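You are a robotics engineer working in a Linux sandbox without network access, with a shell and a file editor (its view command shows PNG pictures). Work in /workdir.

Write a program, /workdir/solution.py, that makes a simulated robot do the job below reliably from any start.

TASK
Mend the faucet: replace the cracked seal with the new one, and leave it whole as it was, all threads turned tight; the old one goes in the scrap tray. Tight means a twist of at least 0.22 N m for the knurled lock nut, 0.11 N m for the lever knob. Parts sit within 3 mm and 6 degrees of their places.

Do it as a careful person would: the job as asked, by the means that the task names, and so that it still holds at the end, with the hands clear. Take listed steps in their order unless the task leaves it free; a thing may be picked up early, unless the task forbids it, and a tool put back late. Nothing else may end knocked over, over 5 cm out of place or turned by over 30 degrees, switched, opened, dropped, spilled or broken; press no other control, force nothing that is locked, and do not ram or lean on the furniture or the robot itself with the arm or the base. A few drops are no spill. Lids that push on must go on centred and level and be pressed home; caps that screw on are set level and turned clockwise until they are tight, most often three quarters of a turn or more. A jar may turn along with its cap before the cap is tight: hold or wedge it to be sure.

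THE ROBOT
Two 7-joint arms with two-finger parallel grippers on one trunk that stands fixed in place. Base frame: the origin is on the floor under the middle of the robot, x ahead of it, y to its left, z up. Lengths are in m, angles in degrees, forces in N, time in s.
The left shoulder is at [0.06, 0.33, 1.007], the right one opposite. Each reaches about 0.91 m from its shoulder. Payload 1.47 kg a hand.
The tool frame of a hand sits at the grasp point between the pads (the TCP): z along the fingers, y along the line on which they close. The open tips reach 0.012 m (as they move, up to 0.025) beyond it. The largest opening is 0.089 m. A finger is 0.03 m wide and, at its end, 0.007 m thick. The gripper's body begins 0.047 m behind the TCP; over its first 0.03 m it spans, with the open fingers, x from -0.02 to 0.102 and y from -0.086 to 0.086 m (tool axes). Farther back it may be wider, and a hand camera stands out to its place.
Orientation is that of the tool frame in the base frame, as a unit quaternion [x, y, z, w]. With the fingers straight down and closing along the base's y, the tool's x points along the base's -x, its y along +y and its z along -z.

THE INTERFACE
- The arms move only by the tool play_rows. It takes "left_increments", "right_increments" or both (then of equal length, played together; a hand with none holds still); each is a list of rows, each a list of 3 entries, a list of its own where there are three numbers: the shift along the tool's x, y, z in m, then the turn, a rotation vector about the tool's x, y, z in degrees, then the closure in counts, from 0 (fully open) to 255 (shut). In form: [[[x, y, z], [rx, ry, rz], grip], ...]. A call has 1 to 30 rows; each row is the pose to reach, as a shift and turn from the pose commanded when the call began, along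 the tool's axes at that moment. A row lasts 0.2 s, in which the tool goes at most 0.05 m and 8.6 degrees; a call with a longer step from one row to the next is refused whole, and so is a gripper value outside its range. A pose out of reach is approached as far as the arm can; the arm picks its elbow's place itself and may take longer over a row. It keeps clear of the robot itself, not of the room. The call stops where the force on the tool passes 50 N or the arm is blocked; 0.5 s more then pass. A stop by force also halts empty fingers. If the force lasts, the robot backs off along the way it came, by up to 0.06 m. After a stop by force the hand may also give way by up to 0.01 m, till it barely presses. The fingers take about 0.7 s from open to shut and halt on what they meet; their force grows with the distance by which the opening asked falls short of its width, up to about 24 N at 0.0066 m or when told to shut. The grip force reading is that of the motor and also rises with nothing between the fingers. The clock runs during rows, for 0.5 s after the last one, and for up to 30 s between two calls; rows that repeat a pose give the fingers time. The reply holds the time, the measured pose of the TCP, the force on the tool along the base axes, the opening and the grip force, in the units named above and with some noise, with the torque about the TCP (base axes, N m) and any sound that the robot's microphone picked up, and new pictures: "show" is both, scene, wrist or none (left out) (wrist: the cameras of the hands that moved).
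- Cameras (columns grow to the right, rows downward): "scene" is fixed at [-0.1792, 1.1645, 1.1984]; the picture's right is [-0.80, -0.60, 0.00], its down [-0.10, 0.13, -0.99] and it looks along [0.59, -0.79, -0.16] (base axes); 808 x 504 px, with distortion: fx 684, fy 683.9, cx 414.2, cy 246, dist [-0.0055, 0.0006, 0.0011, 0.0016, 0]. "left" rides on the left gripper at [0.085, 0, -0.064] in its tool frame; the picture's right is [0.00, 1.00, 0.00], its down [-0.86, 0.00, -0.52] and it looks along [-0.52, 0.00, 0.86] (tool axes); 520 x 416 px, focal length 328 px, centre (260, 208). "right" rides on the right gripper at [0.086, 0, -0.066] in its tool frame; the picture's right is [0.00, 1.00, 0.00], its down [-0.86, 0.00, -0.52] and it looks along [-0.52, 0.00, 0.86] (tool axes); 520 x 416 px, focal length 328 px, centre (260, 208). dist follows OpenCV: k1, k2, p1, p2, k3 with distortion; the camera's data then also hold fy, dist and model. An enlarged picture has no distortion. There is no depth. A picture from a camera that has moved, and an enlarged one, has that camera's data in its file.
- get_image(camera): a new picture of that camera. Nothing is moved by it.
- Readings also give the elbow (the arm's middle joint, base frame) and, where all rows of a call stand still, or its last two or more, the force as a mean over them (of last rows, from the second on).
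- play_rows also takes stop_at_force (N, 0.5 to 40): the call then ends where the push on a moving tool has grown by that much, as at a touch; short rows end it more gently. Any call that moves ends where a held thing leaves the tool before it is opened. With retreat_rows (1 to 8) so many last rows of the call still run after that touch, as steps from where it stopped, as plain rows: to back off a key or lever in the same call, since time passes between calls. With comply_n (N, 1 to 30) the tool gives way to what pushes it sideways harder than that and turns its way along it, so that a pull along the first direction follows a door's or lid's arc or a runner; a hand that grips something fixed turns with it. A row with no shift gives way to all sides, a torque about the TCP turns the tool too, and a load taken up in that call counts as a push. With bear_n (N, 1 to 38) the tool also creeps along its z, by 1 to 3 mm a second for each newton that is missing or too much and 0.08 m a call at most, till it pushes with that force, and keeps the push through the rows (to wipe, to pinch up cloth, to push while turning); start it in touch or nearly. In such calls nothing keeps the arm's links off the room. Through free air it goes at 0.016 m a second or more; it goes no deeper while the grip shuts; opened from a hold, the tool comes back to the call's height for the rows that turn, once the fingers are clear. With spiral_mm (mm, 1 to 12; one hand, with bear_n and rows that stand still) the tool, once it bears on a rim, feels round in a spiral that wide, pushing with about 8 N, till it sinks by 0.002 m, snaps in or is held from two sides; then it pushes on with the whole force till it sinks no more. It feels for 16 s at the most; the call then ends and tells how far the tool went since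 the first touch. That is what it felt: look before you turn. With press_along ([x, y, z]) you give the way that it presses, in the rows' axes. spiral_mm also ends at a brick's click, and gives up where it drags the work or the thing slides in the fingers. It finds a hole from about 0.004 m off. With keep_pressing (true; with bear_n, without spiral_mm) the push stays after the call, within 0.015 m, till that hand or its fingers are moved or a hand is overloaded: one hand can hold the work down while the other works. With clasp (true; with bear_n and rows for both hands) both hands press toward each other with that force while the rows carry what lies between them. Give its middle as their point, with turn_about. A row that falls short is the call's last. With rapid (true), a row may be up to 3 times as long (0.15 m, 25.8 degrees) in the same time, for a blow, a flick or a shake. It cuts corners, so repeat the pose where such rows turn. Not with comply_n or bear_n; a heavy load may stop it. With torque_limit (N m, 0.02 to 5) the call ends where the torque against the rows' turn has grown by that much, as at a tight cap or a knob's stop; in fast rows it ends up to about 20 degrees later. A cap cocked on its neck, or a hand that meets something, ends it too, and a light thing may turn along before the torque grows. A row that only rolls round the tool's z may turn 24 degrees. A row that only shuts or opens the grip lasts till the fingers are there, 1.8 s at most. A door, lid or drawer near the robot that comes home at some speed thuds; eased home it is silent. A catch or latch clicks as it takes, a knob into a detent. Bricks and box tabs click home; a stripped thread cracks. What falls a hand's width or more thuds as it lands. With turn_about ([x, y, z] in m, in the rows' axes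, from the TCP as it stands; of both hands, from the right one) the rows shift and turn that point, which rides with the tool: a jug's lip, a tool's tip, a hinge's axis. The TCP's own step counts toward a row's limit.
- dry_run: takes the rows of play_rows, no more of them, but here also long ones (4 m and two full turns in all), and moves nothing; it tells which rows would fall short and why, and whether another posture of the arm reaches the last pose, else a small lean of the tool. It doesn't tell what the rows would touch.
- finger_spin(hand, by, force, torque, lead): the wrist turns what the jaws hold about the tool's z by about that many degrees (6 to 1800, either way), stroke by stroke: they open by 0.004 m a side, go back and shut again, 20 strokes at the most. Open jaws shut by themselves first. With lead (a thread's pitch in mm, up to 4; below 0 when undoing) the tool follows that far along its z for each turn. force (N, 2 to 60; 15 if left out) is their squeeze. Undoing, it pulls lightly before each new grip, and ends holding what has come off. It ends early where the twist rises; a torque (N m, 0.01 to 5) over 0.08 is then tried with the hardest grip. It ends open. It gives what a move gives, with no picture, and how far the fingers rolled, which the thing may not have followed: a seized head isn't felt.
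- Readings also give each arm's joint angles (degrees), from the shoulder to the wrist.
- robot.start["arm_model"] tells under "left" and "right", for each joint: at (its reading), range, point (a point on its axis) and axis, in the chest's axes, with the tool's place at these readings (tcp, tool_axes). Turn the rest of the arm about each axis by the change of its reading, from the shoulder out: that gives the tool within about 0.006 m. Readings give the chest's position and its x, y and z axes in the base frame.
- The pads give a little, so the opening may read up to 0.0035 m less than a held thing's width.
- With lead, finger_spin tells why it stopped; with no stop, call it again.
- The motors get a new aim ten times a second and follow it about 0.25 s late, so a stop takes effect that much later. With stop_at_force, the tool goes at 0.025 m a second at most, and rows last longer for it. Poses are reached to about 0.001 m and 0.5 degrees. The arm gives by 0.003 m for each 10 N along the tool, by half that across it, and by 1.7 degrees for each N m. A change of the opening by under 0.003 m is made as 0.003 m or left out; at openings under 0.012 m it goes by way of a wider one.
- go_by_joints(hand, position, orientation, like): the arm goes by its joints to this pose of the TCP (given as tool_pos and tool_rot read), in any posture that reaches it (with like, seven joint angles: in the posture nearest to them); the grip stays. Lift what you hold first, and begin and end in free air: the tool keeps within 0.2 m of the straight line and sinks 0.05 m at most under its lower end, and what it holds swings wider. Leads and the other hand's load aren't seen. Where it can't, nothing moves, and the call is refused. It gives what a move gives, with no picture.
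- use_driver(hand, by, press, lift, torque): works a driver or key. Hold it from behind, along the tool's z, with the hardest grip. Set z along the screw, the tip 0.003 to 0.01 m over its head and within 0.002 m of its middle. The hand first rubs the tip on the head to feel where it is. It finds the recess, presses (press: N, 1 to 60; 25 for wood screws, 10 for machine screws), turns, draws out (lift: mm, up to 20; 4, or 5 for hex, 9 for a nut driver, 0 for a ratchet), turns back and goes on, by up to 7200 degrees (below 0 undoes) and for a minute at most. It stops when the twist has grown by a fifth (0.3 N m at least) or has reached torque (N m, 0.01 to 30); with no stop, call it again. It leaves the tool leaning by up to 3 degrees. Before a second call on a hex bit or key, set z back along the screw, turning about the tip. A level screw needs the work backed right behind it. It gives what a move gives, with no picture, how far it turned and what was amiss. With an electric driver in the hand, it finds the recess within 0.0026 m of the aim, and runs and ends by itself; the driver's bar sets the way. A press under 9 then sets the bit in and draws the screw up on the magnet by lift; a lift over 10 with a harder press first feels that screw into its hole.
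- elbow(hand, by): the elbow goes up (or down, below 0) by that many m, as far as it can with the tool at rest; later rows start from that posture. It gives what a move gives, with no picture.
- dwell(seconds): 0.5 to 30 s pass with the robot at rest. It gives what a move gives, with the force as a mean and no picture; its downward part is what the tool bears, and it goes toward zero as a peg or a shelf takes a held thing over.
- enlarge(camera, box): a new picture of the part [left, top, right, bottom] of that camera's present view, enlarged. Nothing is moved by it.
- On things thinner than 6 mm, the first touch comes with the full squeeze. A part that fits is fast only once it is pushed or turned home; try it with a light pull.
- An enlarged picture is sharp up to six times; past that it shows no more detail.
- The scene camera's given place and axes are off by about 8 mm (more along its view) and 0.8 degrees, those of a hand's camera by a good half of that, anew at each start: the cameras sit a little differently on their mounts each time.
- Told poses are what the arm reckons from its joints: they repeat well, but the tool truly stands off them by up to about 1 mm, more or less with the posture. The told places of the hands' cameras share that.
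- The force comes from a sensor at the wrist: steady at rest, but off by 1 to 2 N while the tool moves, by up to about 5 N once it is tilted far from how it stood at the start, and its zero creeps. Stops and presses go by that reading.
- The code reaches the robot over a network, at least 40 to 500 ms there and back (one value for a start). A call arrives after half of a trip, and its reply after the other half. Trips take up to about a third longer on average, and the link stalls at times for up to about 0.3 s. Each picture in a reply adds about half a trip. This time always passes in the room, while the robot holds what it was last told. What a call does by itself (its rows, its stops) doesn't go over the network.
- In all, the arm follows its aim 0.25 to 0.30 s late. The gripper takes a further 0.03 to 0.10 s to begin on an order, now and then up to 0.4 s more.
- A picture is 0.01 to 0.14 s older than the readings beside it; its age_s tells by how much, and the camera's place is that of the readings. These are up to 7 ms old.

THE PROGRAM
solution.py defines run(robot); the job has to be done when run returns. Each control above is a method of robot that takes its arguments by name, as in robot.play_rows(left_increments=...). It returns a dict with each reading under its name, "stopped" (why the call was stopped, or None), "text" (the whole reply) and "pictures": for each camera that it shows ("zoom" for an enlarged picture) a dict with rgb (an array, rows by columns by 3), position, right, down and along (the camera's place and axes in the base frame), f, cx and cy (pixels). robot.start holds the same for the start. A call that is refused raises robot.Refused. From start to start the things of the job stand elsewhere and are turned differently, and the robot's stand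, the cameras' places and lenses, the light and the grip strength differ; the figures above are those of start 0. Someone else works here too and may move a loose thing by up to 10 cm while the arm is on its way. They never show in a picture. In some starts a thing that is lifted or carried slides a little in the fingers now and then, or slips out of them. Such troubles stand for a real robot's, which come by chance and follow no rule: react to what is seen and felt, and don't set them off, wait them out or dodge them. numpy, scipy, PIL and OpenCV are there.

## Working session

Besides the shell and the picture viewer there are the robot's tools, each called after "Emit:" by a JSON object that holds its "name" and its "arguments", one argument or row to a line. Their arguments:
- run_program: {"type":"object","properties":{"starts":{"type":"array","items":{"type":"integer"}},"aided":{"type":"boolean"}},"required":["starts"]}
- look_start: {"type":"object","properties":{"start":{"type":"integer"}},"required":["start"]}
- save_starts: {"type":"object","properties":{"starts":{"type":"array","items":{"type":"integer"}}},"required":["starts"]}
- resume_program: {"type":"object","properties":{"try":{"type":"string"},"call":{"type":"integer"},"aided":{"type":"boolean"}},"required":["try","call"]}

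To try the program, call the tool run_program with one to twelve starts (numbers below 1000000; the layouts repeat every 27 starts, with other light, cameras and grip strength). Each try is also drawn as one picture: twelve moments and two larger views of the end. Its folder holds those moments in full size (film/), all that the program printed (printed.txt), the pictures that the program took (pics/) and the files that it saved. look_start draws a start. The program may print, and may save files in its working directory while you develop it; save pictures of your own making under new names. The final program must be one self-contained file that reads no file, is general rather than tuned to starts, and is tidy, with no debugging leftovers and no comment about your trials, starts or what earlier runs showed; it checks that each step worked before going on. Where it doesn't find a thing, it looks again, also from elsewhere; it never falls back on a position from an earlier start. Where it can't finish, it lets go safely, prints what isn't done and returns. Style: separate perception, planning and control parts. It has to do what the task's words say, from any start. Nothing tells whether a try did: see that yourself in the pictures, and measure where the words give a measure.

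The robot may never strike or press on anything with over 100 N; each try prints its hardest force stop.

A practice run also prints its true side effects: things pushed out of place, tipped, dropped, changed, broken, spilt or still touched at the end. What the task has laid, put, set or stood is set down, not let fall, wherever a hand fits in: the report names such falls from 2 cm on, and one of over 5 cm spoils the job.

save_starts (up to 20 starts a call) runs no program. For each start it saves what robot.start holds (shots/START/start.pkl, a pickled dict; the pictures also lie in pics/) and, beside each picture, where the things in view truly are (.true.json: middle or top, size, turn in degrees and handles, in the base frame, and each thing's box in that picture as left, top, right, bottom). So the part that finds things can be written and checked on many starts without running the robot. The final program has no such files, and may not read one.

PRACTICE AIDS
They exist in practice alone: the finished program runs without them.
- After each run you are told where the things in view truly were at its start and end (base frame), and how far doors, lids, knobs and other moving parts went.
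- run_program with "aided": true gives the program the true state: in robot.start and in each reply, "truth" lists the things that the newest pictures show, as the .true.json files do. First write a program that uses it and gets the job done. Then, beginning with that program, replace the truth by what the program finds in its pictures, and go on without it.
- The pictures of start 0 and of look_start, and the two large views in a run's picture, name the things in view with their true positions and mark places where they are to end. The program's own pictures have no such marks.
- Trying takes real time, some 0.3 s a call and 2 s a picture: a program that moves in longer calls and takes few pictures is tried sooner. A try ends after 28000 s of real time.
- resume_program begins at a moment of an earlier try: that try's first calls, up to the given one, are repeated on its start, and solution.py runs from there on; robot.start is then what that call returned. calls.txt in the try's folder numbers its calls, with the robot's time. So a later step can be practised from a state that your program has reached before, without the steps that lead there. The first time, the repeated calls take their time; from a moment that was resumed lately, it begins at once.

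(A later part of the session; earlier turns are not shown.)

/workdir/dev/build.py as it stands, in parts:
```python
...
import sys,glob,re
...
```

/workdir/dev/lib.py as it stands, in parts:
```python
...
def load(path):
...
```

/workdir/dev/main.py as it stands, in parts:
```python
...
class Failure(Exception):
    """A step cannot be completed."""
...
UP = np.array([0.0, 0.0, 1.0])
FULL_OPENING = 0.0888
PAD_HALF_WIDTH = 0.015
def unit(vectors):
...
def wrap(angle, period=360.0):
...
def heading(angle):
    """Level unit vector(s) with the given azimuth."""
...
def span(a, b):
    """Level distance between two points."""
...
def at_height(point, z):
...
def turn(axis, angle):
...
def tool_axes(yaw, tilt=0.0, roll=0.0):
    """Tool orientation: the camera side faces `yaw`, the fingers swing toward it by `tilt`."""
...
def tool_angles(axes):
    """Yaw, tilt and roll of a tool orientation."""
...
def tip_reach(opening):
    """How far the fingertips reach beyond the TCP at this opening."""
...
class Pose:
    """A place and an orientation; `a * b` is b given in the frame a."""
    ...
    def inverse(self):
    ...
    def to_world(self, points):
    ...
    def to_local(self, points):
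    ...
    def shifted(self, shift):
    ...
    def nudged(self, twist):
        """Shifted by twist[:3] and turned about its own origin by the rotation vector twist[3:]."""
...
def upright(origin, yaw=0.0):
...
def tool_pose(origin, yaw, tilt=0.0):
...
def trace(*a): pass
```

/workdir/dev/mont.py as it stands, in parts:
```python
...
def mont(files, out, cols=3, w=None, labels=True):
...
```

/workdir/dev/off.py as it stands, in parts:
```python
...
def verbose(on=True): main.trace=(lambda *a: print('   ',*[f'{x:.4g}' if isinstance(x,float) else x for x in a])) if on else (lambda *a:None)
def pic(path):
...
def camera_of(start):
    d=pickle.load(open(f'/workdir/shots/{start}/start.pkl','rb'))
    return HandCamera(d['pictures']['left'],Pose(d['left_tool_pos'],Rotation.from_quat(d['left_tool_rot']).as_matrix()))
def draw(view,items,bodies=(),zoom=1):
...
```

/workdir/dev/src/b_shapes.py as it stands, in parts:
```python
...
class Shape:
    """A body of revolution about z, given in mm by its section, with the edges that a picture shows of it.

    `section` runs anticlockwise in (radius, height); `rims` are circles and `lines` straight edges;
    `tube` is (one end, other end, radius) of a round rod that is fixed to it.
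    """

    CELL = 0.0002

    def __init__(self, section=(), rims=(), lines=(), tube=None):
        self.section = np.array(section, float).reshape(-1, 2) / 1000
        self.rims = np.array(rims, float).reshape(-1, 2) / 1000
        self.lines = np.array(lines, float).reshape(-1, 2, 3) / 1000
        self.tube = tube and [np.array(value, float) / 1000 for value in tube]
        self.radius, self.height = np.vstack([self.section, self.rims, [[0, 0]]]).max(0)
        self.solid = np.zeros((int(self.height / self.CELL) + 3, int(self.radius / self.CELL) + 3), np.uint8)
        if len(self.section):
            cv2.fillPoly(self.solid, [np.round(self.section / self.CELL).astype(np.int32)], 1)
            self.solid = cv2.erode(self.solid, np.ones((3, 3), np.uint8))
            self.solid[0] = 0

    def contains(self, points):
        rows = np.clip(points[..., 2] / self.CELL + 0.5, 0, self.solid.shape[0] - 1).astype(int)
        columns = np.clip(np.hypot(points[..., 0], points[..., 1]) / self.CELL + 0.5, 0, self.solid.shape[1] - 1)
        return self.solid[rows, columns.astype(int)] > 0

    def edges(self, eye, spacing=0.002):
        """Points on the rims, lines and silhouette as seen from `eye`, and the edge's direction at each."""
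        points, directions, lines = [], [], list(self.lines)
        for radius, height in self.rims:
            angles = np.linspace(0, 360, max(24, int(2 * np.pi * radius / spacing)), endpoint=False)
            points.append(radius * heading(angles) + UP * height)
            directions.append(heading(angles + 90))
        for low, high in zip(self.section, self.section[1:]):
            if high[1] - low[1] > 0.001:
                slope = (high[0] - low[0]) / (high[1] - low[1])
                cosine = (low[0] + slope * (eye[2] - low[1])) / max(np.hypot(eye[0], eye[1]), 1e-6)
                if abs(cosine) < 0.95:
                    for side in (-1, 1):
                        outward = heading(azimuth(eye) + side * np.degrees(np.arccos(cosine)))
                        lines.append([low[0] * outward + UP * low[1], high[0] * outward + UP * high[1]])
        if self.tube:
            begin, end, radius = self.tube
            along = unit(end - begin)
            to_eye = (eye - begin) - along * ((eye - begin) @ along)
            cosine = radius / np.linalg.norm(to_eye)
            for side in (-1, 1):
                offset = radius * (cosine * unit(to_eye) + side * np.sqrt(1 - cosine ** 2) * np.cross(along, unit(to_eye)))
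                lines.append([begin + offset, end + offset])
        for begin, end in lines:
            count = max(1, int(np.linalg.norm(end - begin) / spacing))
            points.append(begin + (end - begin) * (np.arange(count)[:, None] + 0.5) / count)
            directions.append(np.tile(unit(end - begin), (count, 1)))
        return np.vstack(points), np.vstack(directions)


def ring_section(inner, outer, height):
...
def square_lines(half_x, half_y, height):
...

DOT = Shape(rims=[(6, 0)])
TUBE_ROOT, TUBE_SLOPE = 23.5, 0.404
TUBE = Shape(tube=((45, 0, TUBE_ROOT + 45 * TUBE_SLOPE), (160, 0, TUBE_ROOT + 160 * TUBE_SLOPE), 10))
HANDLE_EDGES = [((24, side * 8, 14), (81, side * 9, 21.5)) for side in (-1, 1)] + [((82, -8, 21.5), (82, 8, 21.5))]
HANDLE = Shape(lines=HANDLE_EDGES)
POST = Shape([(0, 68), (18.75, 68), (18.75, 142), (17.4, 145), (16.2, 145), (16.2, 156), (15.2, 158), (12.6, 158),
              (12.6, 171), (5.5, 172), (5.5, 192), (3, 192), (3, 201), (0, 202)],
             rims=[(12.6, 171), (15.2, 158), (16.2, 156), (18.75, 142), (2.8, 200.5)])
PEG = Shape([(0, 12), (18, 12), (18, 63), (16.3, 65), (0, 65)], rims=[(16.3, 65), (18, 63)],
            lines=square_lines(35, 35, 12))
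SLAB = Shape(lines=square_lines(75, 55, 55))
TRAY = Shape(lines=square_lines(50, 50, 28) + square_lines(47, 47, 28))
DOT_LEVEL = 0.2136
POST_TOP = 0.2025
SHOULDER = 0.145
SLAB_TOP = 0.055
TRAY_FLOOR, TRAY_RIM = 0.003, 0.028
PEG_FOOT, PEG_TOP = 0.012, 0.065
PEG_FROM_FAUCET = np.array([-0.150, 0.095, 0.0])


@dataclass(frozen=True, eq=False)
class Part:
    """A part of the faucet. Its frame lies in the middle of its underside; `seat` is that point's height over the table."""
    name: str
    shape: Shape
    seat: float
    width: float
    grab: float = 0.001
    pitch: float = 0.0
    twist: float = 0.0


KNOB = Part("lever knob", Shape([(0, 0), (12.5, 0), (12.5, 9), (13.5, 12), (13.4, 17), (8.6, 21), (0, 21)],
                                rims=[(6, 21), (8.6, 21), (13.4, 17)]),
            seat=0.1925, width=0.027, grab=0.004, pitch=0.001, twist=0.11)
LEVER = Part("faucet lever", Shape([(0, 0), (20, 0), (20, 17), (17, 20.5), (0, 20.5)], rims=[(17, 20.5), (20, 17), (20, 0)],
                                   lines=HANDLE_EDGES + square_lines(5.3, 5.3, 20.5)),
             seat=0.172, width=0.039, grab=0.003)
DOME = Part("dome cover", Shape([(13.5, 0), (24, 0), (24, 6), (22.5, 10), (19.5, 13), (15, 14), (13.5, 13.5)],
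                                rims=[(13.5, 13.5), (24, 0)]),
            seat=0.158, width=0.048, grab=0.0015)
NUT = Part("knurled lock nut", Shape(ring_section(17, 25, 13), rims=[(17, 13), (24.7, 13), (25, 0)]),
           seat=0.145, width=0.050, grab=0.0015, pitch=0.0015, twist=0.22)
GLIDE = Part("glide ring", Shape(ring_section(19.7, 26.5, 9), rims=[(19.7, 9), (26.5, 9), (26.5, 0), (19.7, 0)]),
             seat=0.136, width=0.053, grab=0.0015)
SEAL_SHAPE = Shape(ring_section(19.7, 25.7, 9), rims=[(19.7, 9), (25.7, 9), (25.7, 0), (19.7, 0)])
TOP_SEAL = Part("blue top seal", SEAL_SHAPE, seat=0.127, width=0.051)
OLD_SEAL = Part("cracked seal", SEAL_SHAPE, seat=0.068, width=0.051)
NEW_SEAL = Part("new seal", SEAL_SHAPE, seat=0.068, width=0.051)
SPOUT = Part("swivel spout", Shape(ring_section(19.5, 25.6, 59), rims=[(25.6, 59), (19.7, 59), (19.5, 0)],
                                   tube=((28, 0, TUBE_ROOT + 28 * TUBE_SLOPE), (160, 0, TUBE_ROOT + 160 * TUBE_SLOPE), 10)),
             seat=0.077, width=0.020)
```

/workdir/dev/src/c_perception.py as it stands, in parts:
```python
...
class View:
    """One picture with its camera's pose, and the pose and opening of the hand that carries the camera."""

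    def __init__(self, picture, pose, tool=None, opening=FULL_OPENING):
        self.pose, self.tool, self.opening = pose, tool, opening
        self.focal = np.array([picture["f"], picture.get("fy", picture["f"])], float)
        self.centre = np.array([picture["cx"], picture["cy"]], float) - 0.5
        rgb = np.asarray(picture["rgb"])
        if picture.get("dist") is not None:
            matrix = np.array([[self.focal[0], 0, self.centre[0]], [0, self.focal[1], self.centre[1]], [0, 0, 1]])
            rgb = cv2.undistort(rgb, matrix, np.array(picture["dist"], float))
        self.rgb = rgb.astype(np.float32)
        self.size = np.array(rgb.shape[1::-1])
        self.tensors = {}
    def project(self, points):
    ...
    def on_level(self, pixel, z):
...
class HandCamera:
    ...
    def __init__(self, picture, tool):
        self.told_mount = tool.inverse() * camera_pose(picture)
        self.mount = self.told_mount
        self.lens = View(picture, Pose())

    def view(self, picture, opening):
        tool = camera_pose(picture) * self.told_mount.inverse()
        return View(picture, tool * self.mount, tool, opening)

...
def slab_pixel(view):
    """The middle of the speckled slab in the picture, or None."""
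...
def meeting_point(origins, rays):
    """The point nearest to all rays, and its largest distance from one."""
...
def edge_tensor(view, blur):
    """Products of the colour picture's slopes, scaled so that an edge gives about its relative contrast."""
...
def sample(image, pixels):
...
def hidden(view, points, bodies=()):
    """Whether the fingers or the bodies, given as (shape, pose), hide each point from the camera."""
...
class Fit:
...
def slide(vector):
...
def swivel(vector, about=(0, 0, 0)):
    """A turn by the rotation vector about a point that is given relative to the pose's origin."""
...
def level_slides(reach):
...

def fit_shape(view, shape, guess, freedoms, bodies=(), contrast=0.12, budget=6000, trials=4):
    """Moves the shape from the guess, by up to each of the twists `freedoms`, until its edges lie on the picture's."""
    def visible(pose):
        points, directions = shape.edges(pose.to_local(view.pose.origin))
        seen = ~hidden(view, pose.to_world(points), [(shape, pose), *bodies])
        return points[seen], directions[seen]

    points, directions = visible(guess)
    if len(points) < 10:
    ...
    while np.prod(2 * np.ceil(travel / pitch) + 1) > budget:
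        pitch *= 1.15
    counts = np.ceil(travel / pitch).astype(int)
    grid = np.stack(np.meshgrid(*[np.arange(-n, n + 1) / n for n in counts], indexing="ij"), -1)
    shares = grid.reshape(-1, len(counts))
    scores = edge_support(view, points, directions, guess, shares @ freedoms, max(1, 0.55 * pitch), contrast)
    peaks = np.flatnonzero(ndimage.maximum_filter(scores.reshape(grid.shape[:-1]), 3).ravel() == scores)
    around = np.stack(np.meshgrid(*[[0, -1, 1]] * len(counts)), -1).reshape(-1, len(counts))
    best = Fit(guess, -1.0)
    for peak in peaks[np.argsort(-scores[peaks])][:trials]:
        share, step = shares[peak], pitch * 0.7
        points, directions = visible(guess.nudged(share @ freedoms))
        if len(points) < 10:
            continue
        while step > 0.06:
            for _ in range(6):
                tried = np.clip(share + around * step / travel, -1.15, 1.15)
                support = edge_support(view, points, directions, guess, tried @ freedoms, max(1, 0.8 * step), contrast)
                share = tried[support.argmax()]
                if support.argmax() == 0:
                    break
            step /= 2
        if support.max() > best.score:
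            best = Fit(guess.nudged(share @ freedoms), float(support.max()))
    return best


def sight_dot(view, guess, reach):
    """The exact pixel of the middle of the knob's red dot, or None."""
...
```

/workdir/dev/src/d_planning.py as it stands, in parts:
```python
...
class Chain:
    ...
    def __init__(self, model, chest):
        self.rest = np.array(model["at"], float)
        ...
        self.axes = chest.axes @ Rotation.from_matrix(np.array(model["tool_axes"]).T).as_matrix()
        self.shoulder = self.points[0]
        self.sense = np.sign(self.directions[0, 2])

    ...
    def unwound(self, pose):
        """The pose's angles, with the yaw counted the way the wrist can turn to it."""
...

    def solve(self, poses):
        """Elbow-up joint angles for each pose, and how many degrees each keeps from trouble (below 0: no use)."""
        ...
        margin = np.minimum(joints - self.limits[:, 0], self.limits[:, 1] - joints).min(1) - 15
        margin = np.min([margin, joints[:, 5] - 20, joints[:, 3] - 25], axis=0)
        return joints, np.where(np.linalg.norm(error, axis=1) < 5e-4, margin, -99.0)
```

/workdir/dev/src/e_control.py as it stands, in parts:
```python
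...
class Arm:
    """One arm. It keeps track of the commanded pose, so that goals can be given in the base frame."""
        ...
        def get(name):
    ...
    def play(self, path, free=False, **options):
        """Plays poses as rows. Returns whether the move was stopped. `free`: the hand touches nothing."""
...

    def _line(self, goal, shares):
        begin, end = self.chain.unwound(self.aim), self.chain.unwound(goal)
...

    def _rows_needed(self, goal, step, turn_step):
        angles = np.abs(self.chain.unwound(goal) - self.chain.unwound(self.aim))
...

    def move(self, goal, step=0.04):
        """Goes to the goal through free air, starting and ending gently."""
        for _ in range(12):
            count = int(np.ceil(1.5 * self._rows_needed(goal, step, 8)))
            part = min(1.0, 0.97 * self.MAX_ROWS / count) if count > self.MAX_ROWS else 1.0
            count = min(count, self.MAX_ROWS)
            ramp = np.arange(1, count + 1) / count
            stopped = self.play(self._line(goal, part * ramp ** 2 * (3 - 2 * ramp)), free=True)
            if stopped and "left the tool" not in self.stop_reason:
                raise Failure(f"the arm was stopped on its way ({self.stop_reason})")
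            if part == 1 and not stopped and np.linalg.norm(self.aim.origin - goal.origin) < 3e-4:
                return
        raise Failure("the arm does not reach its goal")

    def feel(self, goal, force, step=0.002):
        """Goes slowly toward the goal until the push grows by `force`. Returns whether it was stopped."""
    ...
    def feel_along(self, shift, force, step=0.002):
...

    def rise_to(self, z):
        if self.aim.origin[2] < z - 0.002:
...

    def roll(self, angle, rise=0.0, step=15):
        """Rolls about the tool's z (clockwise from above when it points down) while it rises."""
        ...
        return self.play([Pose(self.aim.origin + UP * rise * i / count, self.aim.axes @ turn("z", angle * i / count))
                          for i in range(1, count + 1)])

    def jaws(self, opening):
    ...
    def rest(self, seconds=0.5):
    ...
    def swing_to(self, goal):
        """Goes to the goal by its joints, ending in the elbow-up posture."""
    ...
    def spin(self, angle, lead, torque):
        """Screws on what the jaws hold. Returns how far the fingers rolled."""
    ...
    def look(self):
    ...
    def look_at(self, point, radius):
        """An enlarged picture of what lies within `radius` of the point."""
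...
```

View /workdir/dev/m.png

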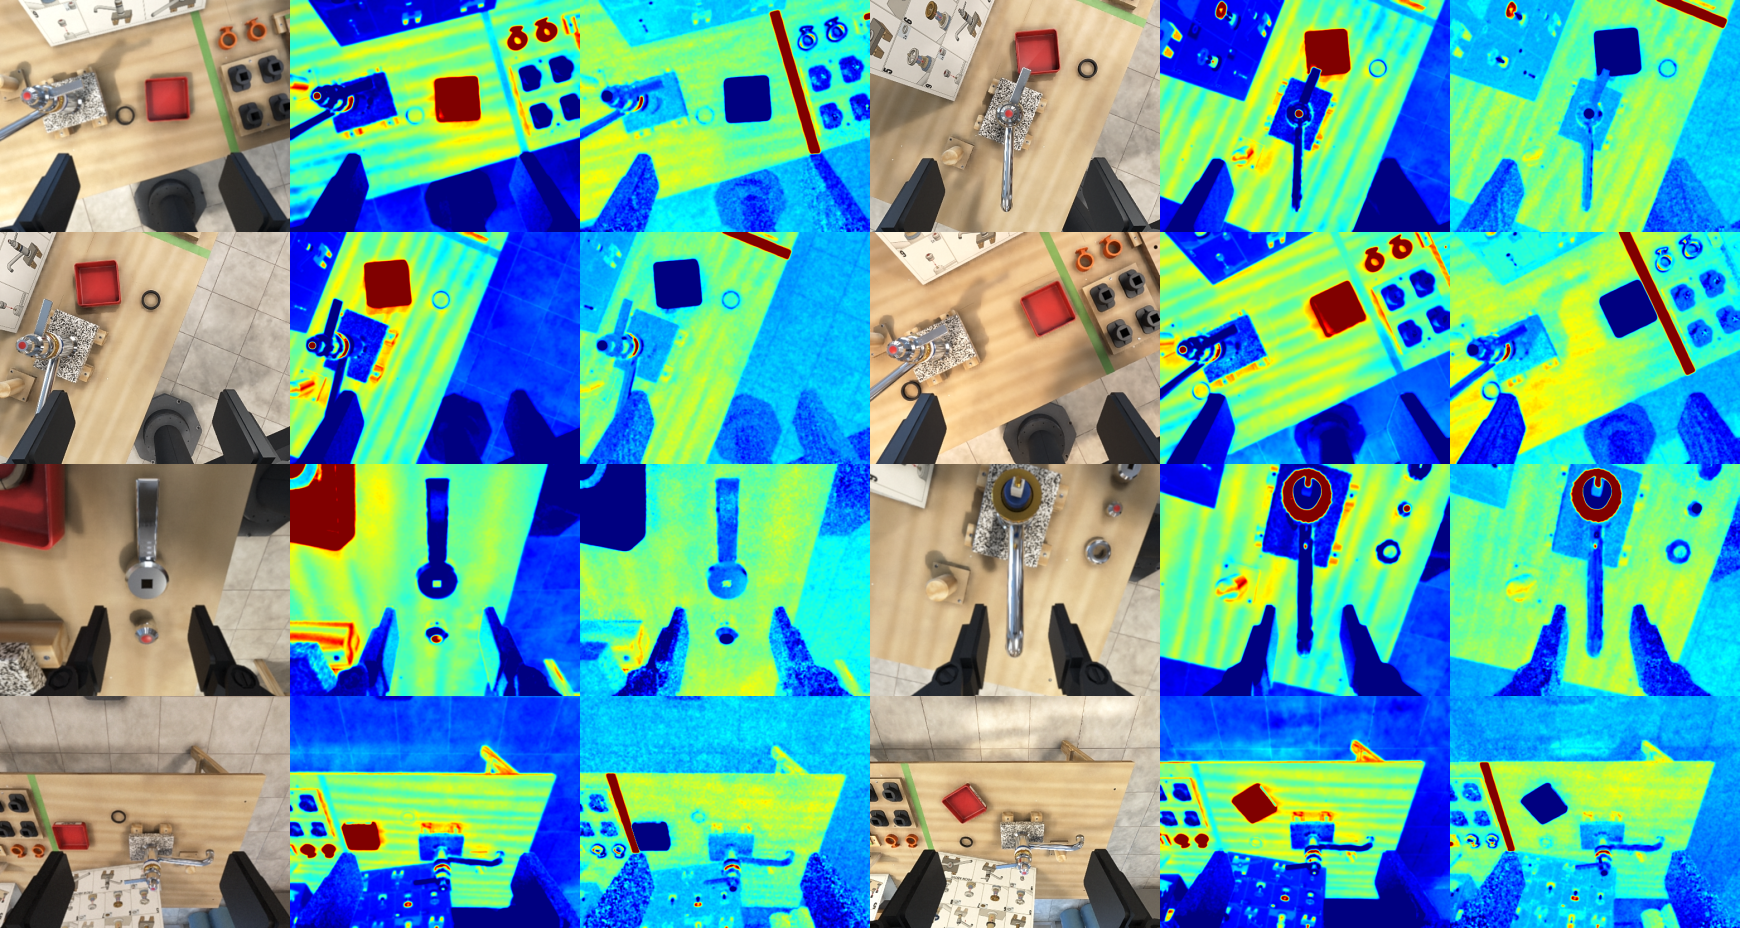

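```bash
cd /workdir/dev; python3 - <<'E'
s=open('src/b_shapes.py').read()
s=s.replace("HANDLE_EDGES = [((24, side * 8, 14), (81, side * 9, 21.5)) for side in (-1, 1)] + [((82, -8, 21.5), (82, 8, 21.5))]",
"HANDLE_EDGES = [((24, side * 7.8, 12), (80, side * 7.8, 20)) for side in (-1, 1)] + [((81.5, -7, 20), (81.5, 7, 20))]")
s=s.replace("SLAB = Shape(lines=square_lines(75, 55, 55))","""FAUCET = Shape(lines=square_lines(75, 55, 55) + [np.add(edge, (0, 0, 172)) for edge in HANDLE_EDGES]
               + [np.add(edge, (-150, 95, 0)) for edge in square_lines(35, 35, 12)])""")
s=s.replace("TUBE_SLOPE), 10)","TUBE_SLOPE), 9.9)")
s=s.replace('''    `tube` is (one end, other end, radius) of a round rod that is fixed to it.
''','''    `tube` is (one end, other end, radius) of a round rod that is fixed to it; `stretch` makes it oval.
''')
s=s.replace("lines=(), tube=None):\n","lines=(), tube=None, stretch=(1, 1, 1)):\n        self.stretch = np.array(stretch, float)\n")
s=s.replace("    def contains(self, points):\n","    def contains(self, points):\n        points = points / self.stretch\n")
s=s.replace("return np.vstack(points), np.vstack(directions)","return np.vstack(points) * self.stretch, unit(np.vstack(directions) * self.stretch)")
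s=s[:s.index('@dataclass(frozen')]+'''ANY = (-9, 9)


@dataclass(frozen=True, eq=False)
class Part:
    """A part of the faucet. Its frame lies in the middle of its underside.

    `seat`: the height of that point over the table when the part is in place; `width`: what the jaws read on it;
    `swatch`: (radius, height) of a circle on it that shows its colour; `colour`: the ranges of its warmth,
    greenness and brightness there, relative to the table; `grab`: how far over its underside the fingertips end;
    `pitch` and `twist`: of its thread, and the twist that counts as tight.
    """
    name: str
    shape: Shape
    seat: float
    width: float
    swatch: tuple
    colour: tuple
    grab: float = 0.0015
    pitch: float = 0.0
    twist: float = 0.0
    rubber: bool = False


KNOB = Part("lever knob",
            Shape([(0, 0), (12.5, 0), (12.5, 9), (13.5, 12), (13.4, 17), (8.6, 21), (0, 21)],
                  rims=[(6, 21), (8.6, 21), (13.4, 17)]),
            seat=0.1925, width=0.027, swatch=(0.003, 0.021), colour=(ANY, (-9, -0.2), ANY),
            grab=0.004, pitch=0.001, twist=0.11)
LEVER_HUB = Shape([(0, 0), (20, 0), (20, 17), (17, 20.5), (0, 20.5)], rims=[(17, 20.5), (20, 17), (20, 0)])
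LEVER = Part("faucet lever",
             Shape(LEVER_HUB.section * 1000, LEVER_HUB.rims * 1000, HANDLE_EDGES + square_lines(5.3, 5.3, 20.5)),
             seat=0.172, width=0.039, swatch=(0.012, 0.0205), colour=((-1.2, 0), ANY, ANY), grab=0.003)
DOME = Part("dome cover",
            Shape([(13.5, 0), (24, 0), (24, 6), (22.5, 10), (19.5, 13), (15, 14), (13.5, 13.5)], rims=[(13.5, 13.5), (24, 0)]),
            seat=0.158, width=0.048, swatch=(0.018, 0.0135), colour=((-1.2, 0), ANY, ANY))
NUT = Part("knurled lock nut", Shape(ring_section(17, 25, 13), rims=[(17, 13), (24.7, 13), (25, 0)]),
           seat=0.145, width=0.050, swatch=(0.021, 0.013), colour=((0.15, 9), (-0.1, 9), ANY), pitch=0.0015, twist=0.22)
GLIDE = Part("glide ring", Shape(ring_section(19.7, 26.5, 9), rims=[(19.7, 9), (26.5, 9), (26.5, 0), (19.7, 0)]),
             seat=0.136, width=0.053, swatch=(0.023, 0.009), colour=((-0.9, -0.1), ANY, (-0.5, 9)))
SEAL = dict(shape=Shape(ring_section(19.7, 25.7, 9), rims=[(19.7, 9), (25.7, 9), (25.7, 0), (19.7, 0)]),
            width=0.051, swatch=(0.0227, 0.009), grab=0.001, rubber=True)
TOP_SEAL = Part("blue top seal", seat=0.127, colour=((-9, -0.7), ANY, ANY), **SEAL)
OLD_SEAL = Part("cracked seal", seat=0.068, colour=((-0.4, 0.5), ANY, (-9, 0)), **SEAL)
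NEW_SEAL = Part("new seal", seat=0.068, colour=((-0.9, 0.2), ANY, (-9, -0.6)), **SEAL)
SPOUT = Part("swivel spout",
             Shape(ring_section(19.5, 25.6, 59), rims=[(25.6, 59), (19.7, 59), (19.5, 0)], tube=tube_between(28, 160)),
             seat=0.077, width=0.020, swatch=(0.0227, 0.059), colour=TOP_SEAL.colour)

SOFT_GRIP = 0.038
SQUEEZED_SEAL = Shape(SEAL["shape"].section * 1000, SEAL["shape"].rims * 1000, stretch=(1.15, 0.75, 1))


'''
s=s.replace('''TUBE_ROOT, TUBE_SLOPE = 23.5, 0.404
TUBE = Shape(tube=((45, 0, TUBE_ROOT + 45 * TUBE_SLOPE), (160, 0, TUBE_ROOT + 160 * TUBE_SLOPE), 9.9))
''','TUBE = Shape(tube=tube_between(45, 160))\n')
s=s.replace('''DOT = Shape''','''def tube_point(distance):
    """The middle of the spout's tube at this distance from its hub's axis, in the spout's frame."""
    return np.array([distance, 0, 0.0235 + 0.404 * distance])


def tube_between(near, far):
    return 1000 * tube_point(near / 1000), 1000 * tube_point(far / 1000), 9.9


DOT = Shape''')
s=s.replace("PEG_FROM_FAUCET = np.array([-0.150, 0.095, 0.0])\n\n\n","PEG_FROM_FAUCET = np.array([-0.150, 0.095, 0.0])\n")
open('src/b_shapes.py','w').write(s)

s=open('src/c_perception.py').read()
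s=s.replace("contrast=0.12, budget=6000, trials=4):","contrast=0.12, budget=6000, trials=4, accept=None):")
s=s.replace("        share, step = shares[peak], pitch * 0.7\n","        share, step = shares[peak], pitch * 0.7\n")
s=s.replace("""        if support.max() > best.score:
            best = Fit(guess.nudged(share @ freedoms), float(support.max()))""","""        pose = guess.nudged(share @ freedoms)
        if support.max() > best.score and (accept is None or accept(pose)):
            best = Fit(pose, float(support.max()))""")
s=s.replace("best = Fit(guess, -1.0)","best = Fit(guess, 0.0)")
s=s.replace("        self.lens = View(picture, Pose())\n","        self.lens = View(picture, Pose())\n        self.wood = None\n")
s=s.replace("return View(picture, tool * self.mount, tool, opening)","return View(picture, tool * self.mount, tool, opening, self.wood)")
s=s.replace('''with its camera's pose, and the pose and opening of the hand that carries the camera."""

    def __init__(self, picture, pose, tool=None, opening=FULL_OPENING):
        self.pose, self.tool, self.opening = pose, tool, opening
''','''with its camera's pose, the pose and opening of the hand, and the table's tint in that camera."""

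    def __init__(self, picture, pose, tool=None, opening=FULL_OPENING, wood=None):
        self.pose, self.tool, self.opening, self.wood = pose, tool, opening, wood
''')
s+='''def tints(rgb):
    """Warmth, greenness and brightness on a log scale; shadows hardly change the first two."""
    red, green, blue = np.moveaxis(np.log(rgb + 8), -1, 0)
    return np.stack([red - blue, 2 * green - red - blue, green], -1)


def circle(pose, radius, height, count=48):
    return pose.to_world(radius * heading(np.arange(count) * 360 / count) + UP * height)


def table_tint(view, foot):
    points = np.vstack([circle(Pose(foot), radius, 0) for radius in np.arange(0.1, 0.2, 0.01)])
    return np.median(tints(sample(view.rgb, view.project(points[~hidden(view, points)]))), axis=0) * [1, 1, 0]


def has_colour(view, part, pose, bodies=(), shape=None):
    """Whether the picture has the part's colour where the part would show it."""
    stretch = (shape or part.shape).stretch
    points = pose.to_world(circle(Pose(), *part.swatch) * stretch)
    points = points[~hidden(view, points, bodies)]
    around = circle(pose, part.shape.radius + 0.012, 0)
    around = around[~hidden(view, around, [(part.shape, pose)])]
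    if len(points) < 8 or len(around) < 4:
        return False
    colour = np.median(tints(sample(view.rgb, view.project(points))), axis=0) - view.wood
    colour[2] -= np.median(tints(sample(view.rgb, view.project(around)))[:, 2])
    view.colour = colour
    return all(low <= value <= high for value, (low, high) in zip(colour, part.colour))


def bare_wood(view, points):
    """Whether the picture shows plain table at each of these points of the table's plane."""
    if "wood" not in view.tensors:
        tint = tints(cv2.GaussianBlur(view.rgb, (0, 0), 1.2)) - view.wood
        tensor = edge_tensor(view, 1.4)
        plain = (tint[..., 0] > -0.16) & (tint[..., 0] < 0.27) & (np.abs(tint[..., 1]) < 0.11) \\
            & (tensor[..., 0] + tensor[..., 2] < 0.4 ** 2)
        view.tensors["wood"] = plain.astype(np.float32)
    return sample(view.tensors["wood"], view.project(points)) > 0.5


class TableMap:
    """Where the table has been seen bare, on a grid around the faucet."""

    CELL, HALF = 0.004, 130

    def __init__(self, foot):
        self.foot = foot
        steps = np.arange(-self.HALF, self.HALF + 1) * self.CELL
        self.points = foot + np.stack(np.meshgrid(steps, steps, [0.0], indexing="ij"), -1)[:, :, 0]
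        self.bare = np.zeros(self.points.shape[:2], bool)
        self.room = np.zeros(self.bare.shape)

    def _update(self):
        cluttered = ndimage.label(~self.bare)[0]
        specks = np.bincount(cluttered.ravel())[cluttered] <= 4
        self.room = ndimage.distance_transform_edt(self.bare | specks) * self.CELL

    def add(self, view):
        self.bare |= bare_wood(view, self.points)
        self._update()

    def revise(self, view, spot, radius, bodies):
        near = np.linalg.norm(self.points - spot, axis=-1) < radius
        points = self.points[near]
        self.bare[near] = np.where(hidden(view, points, bodies), self.bare[near], bare_wood(view, points))
        self._update()

    def room_at(self, points):
        """How far the bare table reaches around each point."""
        cells = np.round((np.asarray(points) - self.foot)[..., :2] / self.CELL).astype(int) + self.HALF
        return self.room[tuple(np.moveaxis(np.clip(cells, 0, 2 * self.HALF), -1, 0))]


def fit_yaw(view, shape, guess, reach, bodies=()):
    return fit_shape(view, shape, guess, [swivel(UP * reach)], bodies)


def find_tray(view, table_z):
    """The tray's pose if the picture shows all of it, else None."""
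    tint = tints(cv2.GaussianBlur(view.rgb, (0, 0), 1.0)) - view.wood
    red = ((tint[..., 1] < -0.22) & (tint[..., 0] > -0.1)).astype(np.uint8)
    red = cv2.morphologyEx(red, cv2.MORPH_OPEN, np.ones((3, 3), np.uint8))
    best = Fit(None, 0.2)
    for contour in cv2.findContours(red, cv2.RETR_EXTERNAL, cv2.CHAIN_APPROX_SIMPLE)[0]:
        corners = np.array([view.on_level(pixel, table_z + TRAY_RIM) for pixel in cv2.convexHull(contour)[:, 0]])
        (x, y), sides, yaw = cv2.minAreaRect((corners[:, :2] * 1000).astype(np.float32))
        if 70 < min(sides) and max(sides) < 135:
            fit = fit_shape(view, TRAY, upright([x / 1000, y / 1000, table_z], yaw), [*level_slides(0.015), swivel(UP * 8)])
            trace('tray', sides, fit.pose, fit.score)
            best = max(best, fit, key=lambda found: found.score)
    return best.pose


def find_lying(view, part, guess, reach, bodies=()):
    """The pose of the part where it lies flat within `reach` of the guess, or None."""
    def accept(pose):
        return has_colour(view, part, pose, bodies)

    wide = reach > 0.03
    fit = fit_shape(view, LEVER_HUB if part is LEVER else part.shape, guess, level_slides(reach), bodies,
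                    budget=25000 if wide else 6000, trials=10 if wide else 4, accept=accept)
    if part is LEVER and fit.score:
        fit = fit_yaw(view, HANDLE, fit.pose, 180, bodies)
        fit = fit_shape(view, part.shape, fit.pose, [*level_slides(0.002), swivel(UP * 3)], bodies)
    trace('lying', part.name, fit.pose, fit.score, accept(fit.pose), getattr(view, 'colour', None))
    return fit.pose if fit.score > 0.22 else None


def fit_held(view, shape, held, reach, swing, pivot=None, bodies=()):
    """Fits a held thing, which can slide between the pads and swing about their axis; poses are in the tool frame."""
    guess, across = view.tool * held, view.tool.axes[:, 1]
    ray = unit(guess.origin - view.pose.origin)
    about = UP * 0 if pivot is None else view.tool.to_world(pivot) - guess.origin
    freedoms = [slide(reach * ray), slide(reach * unit(np.cross(across, ray))), swivel(swing * across, about),
                slide(0.0006 * across)]
    fit = fit_shape(view, shape, guess, freedoms, bodies)
    return Fit(view.tool.inverse() * fit.pose, fit.score)


'''
open('src/c_perception.py','w').write(s)

s=open('src/d_planning.py').read()
s=s.replace('''    def solve(self, poses):''','''    def line(self, begin, end, shares):
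        """Poses on the straight way from one pose to another."""
        first, last = self.unwound(begin), self.unwound(end)
        return [Pose(begin.origin + share * (end.origin - begin.origin), tool_axes(*(first + share * (last - first))))
                for share in shares]

    def solve(self, poses):''')
s=s.replace("joints[:, 3] - 25]","joints[:, 3] - 29]")
s+='''@dataclass
class Bench:
    """What is known of the work place. `foot` is the point of the table under the faucet's post."""
    foot: np.ndarray
    table: TableMap
    yaw: float = 0.0
    lever_yaw: float = 0.0
    spout_yaw: float = 0.0
    peg: np.ndarray = None
    tray: Pose = None
    places: dict = field(default_factory=dict)

    def on_post(self, height, yaw=0.0):
        return upright(self.foot + UP * height, yaw)

    def seat(self, part):
        return self.on_post(part.seat, {LEVER: self.lever_yaw, SPOUT: self.spout_yaw}.get(part, 0.0))

    def blocks(self, skip=None):
        """What the hand has to keep off: rows of x, y, yaw, half length, half width, rounding and top."""
        faucet = upright(self.foot, self.yaw)
        boxes = [(faucet, 0, 0, 0.075, 0.055, 0, SLAB_TOP), (faucet, 0, 0, 0, 0, 0.019, POST_TOP),
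                 (faucet, 0.052, 0, 0.017, 0.078, 0, 0.036), (faucet, -0.052, 0, 0.017, 0.078, 0, 0.036)]
        if self.peg is not None:
            peg = upright(self.peg, self.yaw)
            boxes += [(peg, 0, 0, 0.035, 0.035, 0, PEG_FOOT), (peg, 0, 0, 0, 0, 0.018, PEG_TOP)]
        if self.tray is not None and skip != "tray":
            boxes.append((self.tray, 0, 0, 0.048, 0.048, 0.003, TRAY_RIM))
        for part, pose in self.places.items():
            if part is not skip:
                boxes.append((pose, 0, 0, 0, 0, part.shape.radius, part.shape.height))
                if part is LEVER:
                    boxes.append((pose, 0.05, 0, 0.033, 0.009, 0, 0.023))
                if part is SPOUT:
                    boxes += [(pose, d, 0, 0.01, 0, 0.012, tube_point(d)[2] + 0.015) for d in np.arange(0.04, 0.19, 0.028)]
        return np.array([[*pose.to_world([x, y, 0])[:2], pose.yaw, length, width, rounding, pose.origin[2] + top]
                         for pose, x, y, length, width, rounding, top in boxes])


def clearance(balls, blocks):
    """For each set of balls (x, y, z, radius), the least distance from the blocks."""
    offset = balls[..., None, :2] - blocks[:, :2]
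    along = heading(blocks[:, 2])
    local = np.stack([(offset * along[:, :2]).sum(-1), offset[..., 1] * along[:, 0] - offset[..., 0] * along[:, 1]], -1)
    beside = np.linalg.norm(np.maximum(np.abs(local) - blocks[:, 3:5], 0), axis=-1) - blocks[:, 5]
    above = balls[..., None, 2] - blocks[:, 6]
    distance = np.hypot(np.maximum(beside, 0), np.maximum(above, 0)) + np.minimum(np.maximum(beside, above), 0)
    return (distance - balls[..., None, 3]).min((-1, -2))


def finger_balls(opening):
    tip = tip_reach(opening)
    return np.array([(x, side * (opening / 2 + out), tip - back, radius) for side in (-1, 1) for x in (-0.011, 0, 0.011)
                     for back, out, radius in ((0.004, 0.004, 0.004), (0.012, 0.005, 0.005), (0.024, 0.007, 0.007),
                                               (0.038, 0.008, 0.009), (0.054, 0.013, 0.011))])


def body_balls(opening):
    balls = [(0, side * (0.052 + opening / 4), -0.066, 0.013) for side in (-1, 1)]
    balls += [(0, y, -0.067, 0.02) for y in (-0.035, 0, 0.035)]
    balls += [(x, y, -0.071, 0.02) for x in (0.05, 0.084) for y in (-0.012, 0.012)]
    balls += [(-0.005, y, -0.11, 0.042) for y in (-0.02, 0.02)]
    return np.array(balls + [(0, 0, z, 0.052) for z in (-0.16, -0.2, -0.25)])


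def part_balls(part):
    """Balls around a part, in its own frame."""
    balls = [(0, 0, part.shape.height / 2, part.shape.radius + 0.002)]
    if part is LEVER:
        balls += [(x, 0, 0.012, 0.014) for x in (0.035, 0.055, 0.073)]
    if part is SPOUT:
        balls += [(*tube_point(d), 0.014) for d in np.arange(0.04, 0.18, 0.025)] + [(0.18, 0, 0.08, 0.022)]
    return np.array(balls)


def placed(balls, poses):
    return np.array([np.c_[pose.to_world(balls[:, :3]), balls[:, 3]] for pose in poses])


def grip_pose(part, origin, yaw, tilt=0.0, lift=None):
    """The tool pose in which the pads hold a level part from its sides, their lowest corner `lift` over its underside."""
    axes, slope = tool_axes(yaw, tilt), np.tan(np.radians(max(tilt, 1e-3)))
    behind = np.clip(0.002 * (1 / slope - slope), -0.012, PAD_HALF_WIDTH)
    corner = origin + UP * (part.grab if lift is None else lift) - behind * heading(yaw)
    return Pose(corner - axes @ [-PAD_HALF_WIDTH, 0, tip_reach(part.width)], axes)


SPOUT_HELD = tool_pose(tube_point(0.070), 180, 26).inverse()
STEEP = 65


@dataclass
class Hold:
    """A part in the jaws: its pose in the tool frame, and how the picture showed it when it was taken."""
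    part: Part
    pose: Pose
    width: float
    seen: Fit = None

    def tool_at(self, pose):
        return pose * self.pose.inverse()


class Planner:
    """Chooses poses and ways for one arm."""

    def __init__(self, chain, camera, bench):
        self.chain, self.camera, self.bench = chain, camera, bench

    def gaps(self, poses, opening, skip=None, hold=None):
        """How far the hand, and what it holds, stays from the things on the bench in each pose."""
        blocks, body = self.bench.blocks(skip), placed(body_balls(opening), poses)
        gaps = np.min([clearance(placed(finger_balls(opening), poses), blocks), clearance(body, blocks) - 0.004,
                       (body[..., 2] - body[..., 3]).min(1) - self.bench.foot[2]], axis=0)
        if hold is not None:
            gaps = np.minimum(gaps, clearance(placed(part_balls(hold.part), [p * hold.pose for p in poses]), blocks))
        return gaps

    def choose(self, poses, costs, gaps=None, rises=(0.0, 0.08), wanted=0.02):
        """The index of the best pose that the arm reaches, also when raised by each of the rises; or None."""
        costs = np.array(costs, float) + [abs(wrap(p.yaw - self.chain.outward(p.origin))) / 150 for p in poses]
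        if gaps is not None:
            costs += np.where(gaps > 0.001, 4 * np.maximum(0, 1 - gaps / wanted) ** 2, np.inf)
        order = [i for i in np.argsort(costs) if np.isfinite(costs[i])]
        for first in range(0, len(order), 80):
            batch = order[first:first + 80]
            joints, margins = self.chain.solve([poses[i].shifted(UP * rise) for i in batch for rise in rises])
            margins = margins.reshape(len(batch), -1).min(1)
            folded = joints[:, 1].reshape(len(batch), -1).min(1) < 4
            total = np.where(margins > 0, costs[batch] + np.maximum(0, 1 - margins / 12) + 0.7 * folded, np.inf)
            if np.isfinite(total.min()):
                return batch[total.argmin()]
        return None

    def _overhang(self, poses):
        """1 where the camera, low over the table, would hang over something that is not known to be bare."""
        return np.array([self.bench.table.room_at(p.to_world([0.1, 0, -0.05])) == 0 for p in poses], float)

    def _yaws(self, point, step=15):
        return self.chain.outward(point) + np.arange(-135, 136, step)

    def viewpoint(self, point, distance):
        """A pose from which the camera looks down on the point from about that far."""
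        options = [(self.camera.tool_for(point, distance + more, yaw, tilt), abs(tilt - 31) / 10 + more * 15)
                   for yaw in self._yaws(point, 30) for tilt in (15, 31, 45, 60) for more in (0, 0.04, 0.08, 0.14)]
        poses, costs = zip(*options)
        best = self.choose(poses, costs, self.gaps(poses, FULL_OPENING) - 0.015, rises=(0.0,))
        return None if best is None else poses[best]

    def grasp(self, part, pose, opening):
        """The tool pose in which to take a lying part, upright if the arm reaches that; or None."""
        yaws = [pose.yaw, pose.yaw + 180] if part is LEVER else self._yaws(pose.origin)
        options = [(grip_pose(part, pose.origin, yaw, tilt), (2 + tilt / 8) * (tilt > 0) + 0.6 * (yaw == pose.yaw + 180))
                   for yaw in yaws for tilt in (0, 8, 16, 25, 35, 45)]
        poses, costs = zip(*options)
        best = self.choose(poses, costs + 0.5 * self._overhang(poses), self.gaps(poses, opening, part), wanted=0.012)
        return None if best is None else poses[best]

    def parking(self, hold, keep_off=()):
        """A level pose on a bare place of the table for the held part, from where it can be taken upright."""
        bench, part = self.bench, hold.part
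        spots = bench.table.points[::4, ::4].reshape(-1, 3)
        reach = np.linalg.norm((spots - self.chain.shoulder)[:, :2], axis=1)
        spots = spots[(bench.table.room_at(spots) > part.shape.radius + 0.012) & (reach > 0.42) & (reach < 0.66)]
        balls = part_balls(part)
        turns = range(-105, 106, 15) if part is LEVER else (-60, -30, 0, 30, 60)
        around = clearance(placed(balls[:1], [Pose(spot) for spot in spots]) * [1, 1, 0, 1], bench.blocks(part))
        costs = 3 * np.maximum(0, 1 - around / 0.05) + 3 * np.maximum(0, 1 - bench.table.room_at(spots) / 0.07) \\
            + 6 * np.linalg.norm(spots - bench.foot, axis=1) + [sum(span(s, p) < 0.05 for p in keep_off) * 9 for s in spots]
        poses, tools, totals = [], [], []
        for i in np.argsort(costs)[:60]:
            for angle in turns:
                tool = tool_pose(spots[i], self.chain.outward(spots[i]) + angle, tool_angles(hold.pose.axes.T)[1])
                pose = upright(spots[i], (tool * hold.pose).yaw)
                if np.all(bench.table.room_at(pose.to_world(balls[:, :3])) > balls[:, 3] + 0.008):
                    poses.append(pose)
                    tools.append(hold.tool_at(pose))
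                    totals.append(costs[i])
        if not poses:
            return None
        gaps = np.minimum(self.gaps(tools, part.width + 0.02, part),
                          clearance(placed(balls, poses) * [1, 1, 0, 1], bench.blocks(part)) - 0.01)
        best = self.choose(tools, totals + 0.5 * self._overhang(tools), gaps, wanted=0.025)
        return None if best is None else poses[best]

    def peg_pose(self):
        """How the spout is to sit on its peg: in the arm's reach, and out of the way."""
        bench = self.bench
        poses = [upright(bench.peg + UP * PEG_FOOT, bench.spout_yaw + angle) for angle in range(-90, 91, 10)]
        tools = [pose * SPOUT_HELD.inverse() for pose in poses]
        tubes = placed(part_balls(SPOUT)[2:], poses)
        loose = np.array([[*pose.origin[:2], 0, 0, 0, 0.09, 9] for pose in bench.places.values()
                          if span(pose.origin, bench.foot) > 0.03] + [[*bench.foot[:2], 0, 0, 0, 0.1, 9]])
        costs = [abs(wrap(pose.yaw - bench.spout_yaw)) / 45 for pose in poses] + 60 * np.maximum(0, -clearance(tubes, loose))
        gaps = np.minimum(self.gaps(tools, 0.04, SPOUT), clearance(tubes, bench.blocks(SPOUT)))
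        best = self.choose(tools, costs, gaps, rises=(0.0, 0.2))
        return None if best is None else poses[best]

    def steep_yaw(self):
        """The side from which the steeply tilted hand gets at the seal's seat."""
        seat = self.bench.seat(OLD_SEAL).origin
        yaws = self._yaws(seat, 10)
        poses = [grip_pose(OLD_SEAL, seat, yaw, STEEP) for yaw in yaws]
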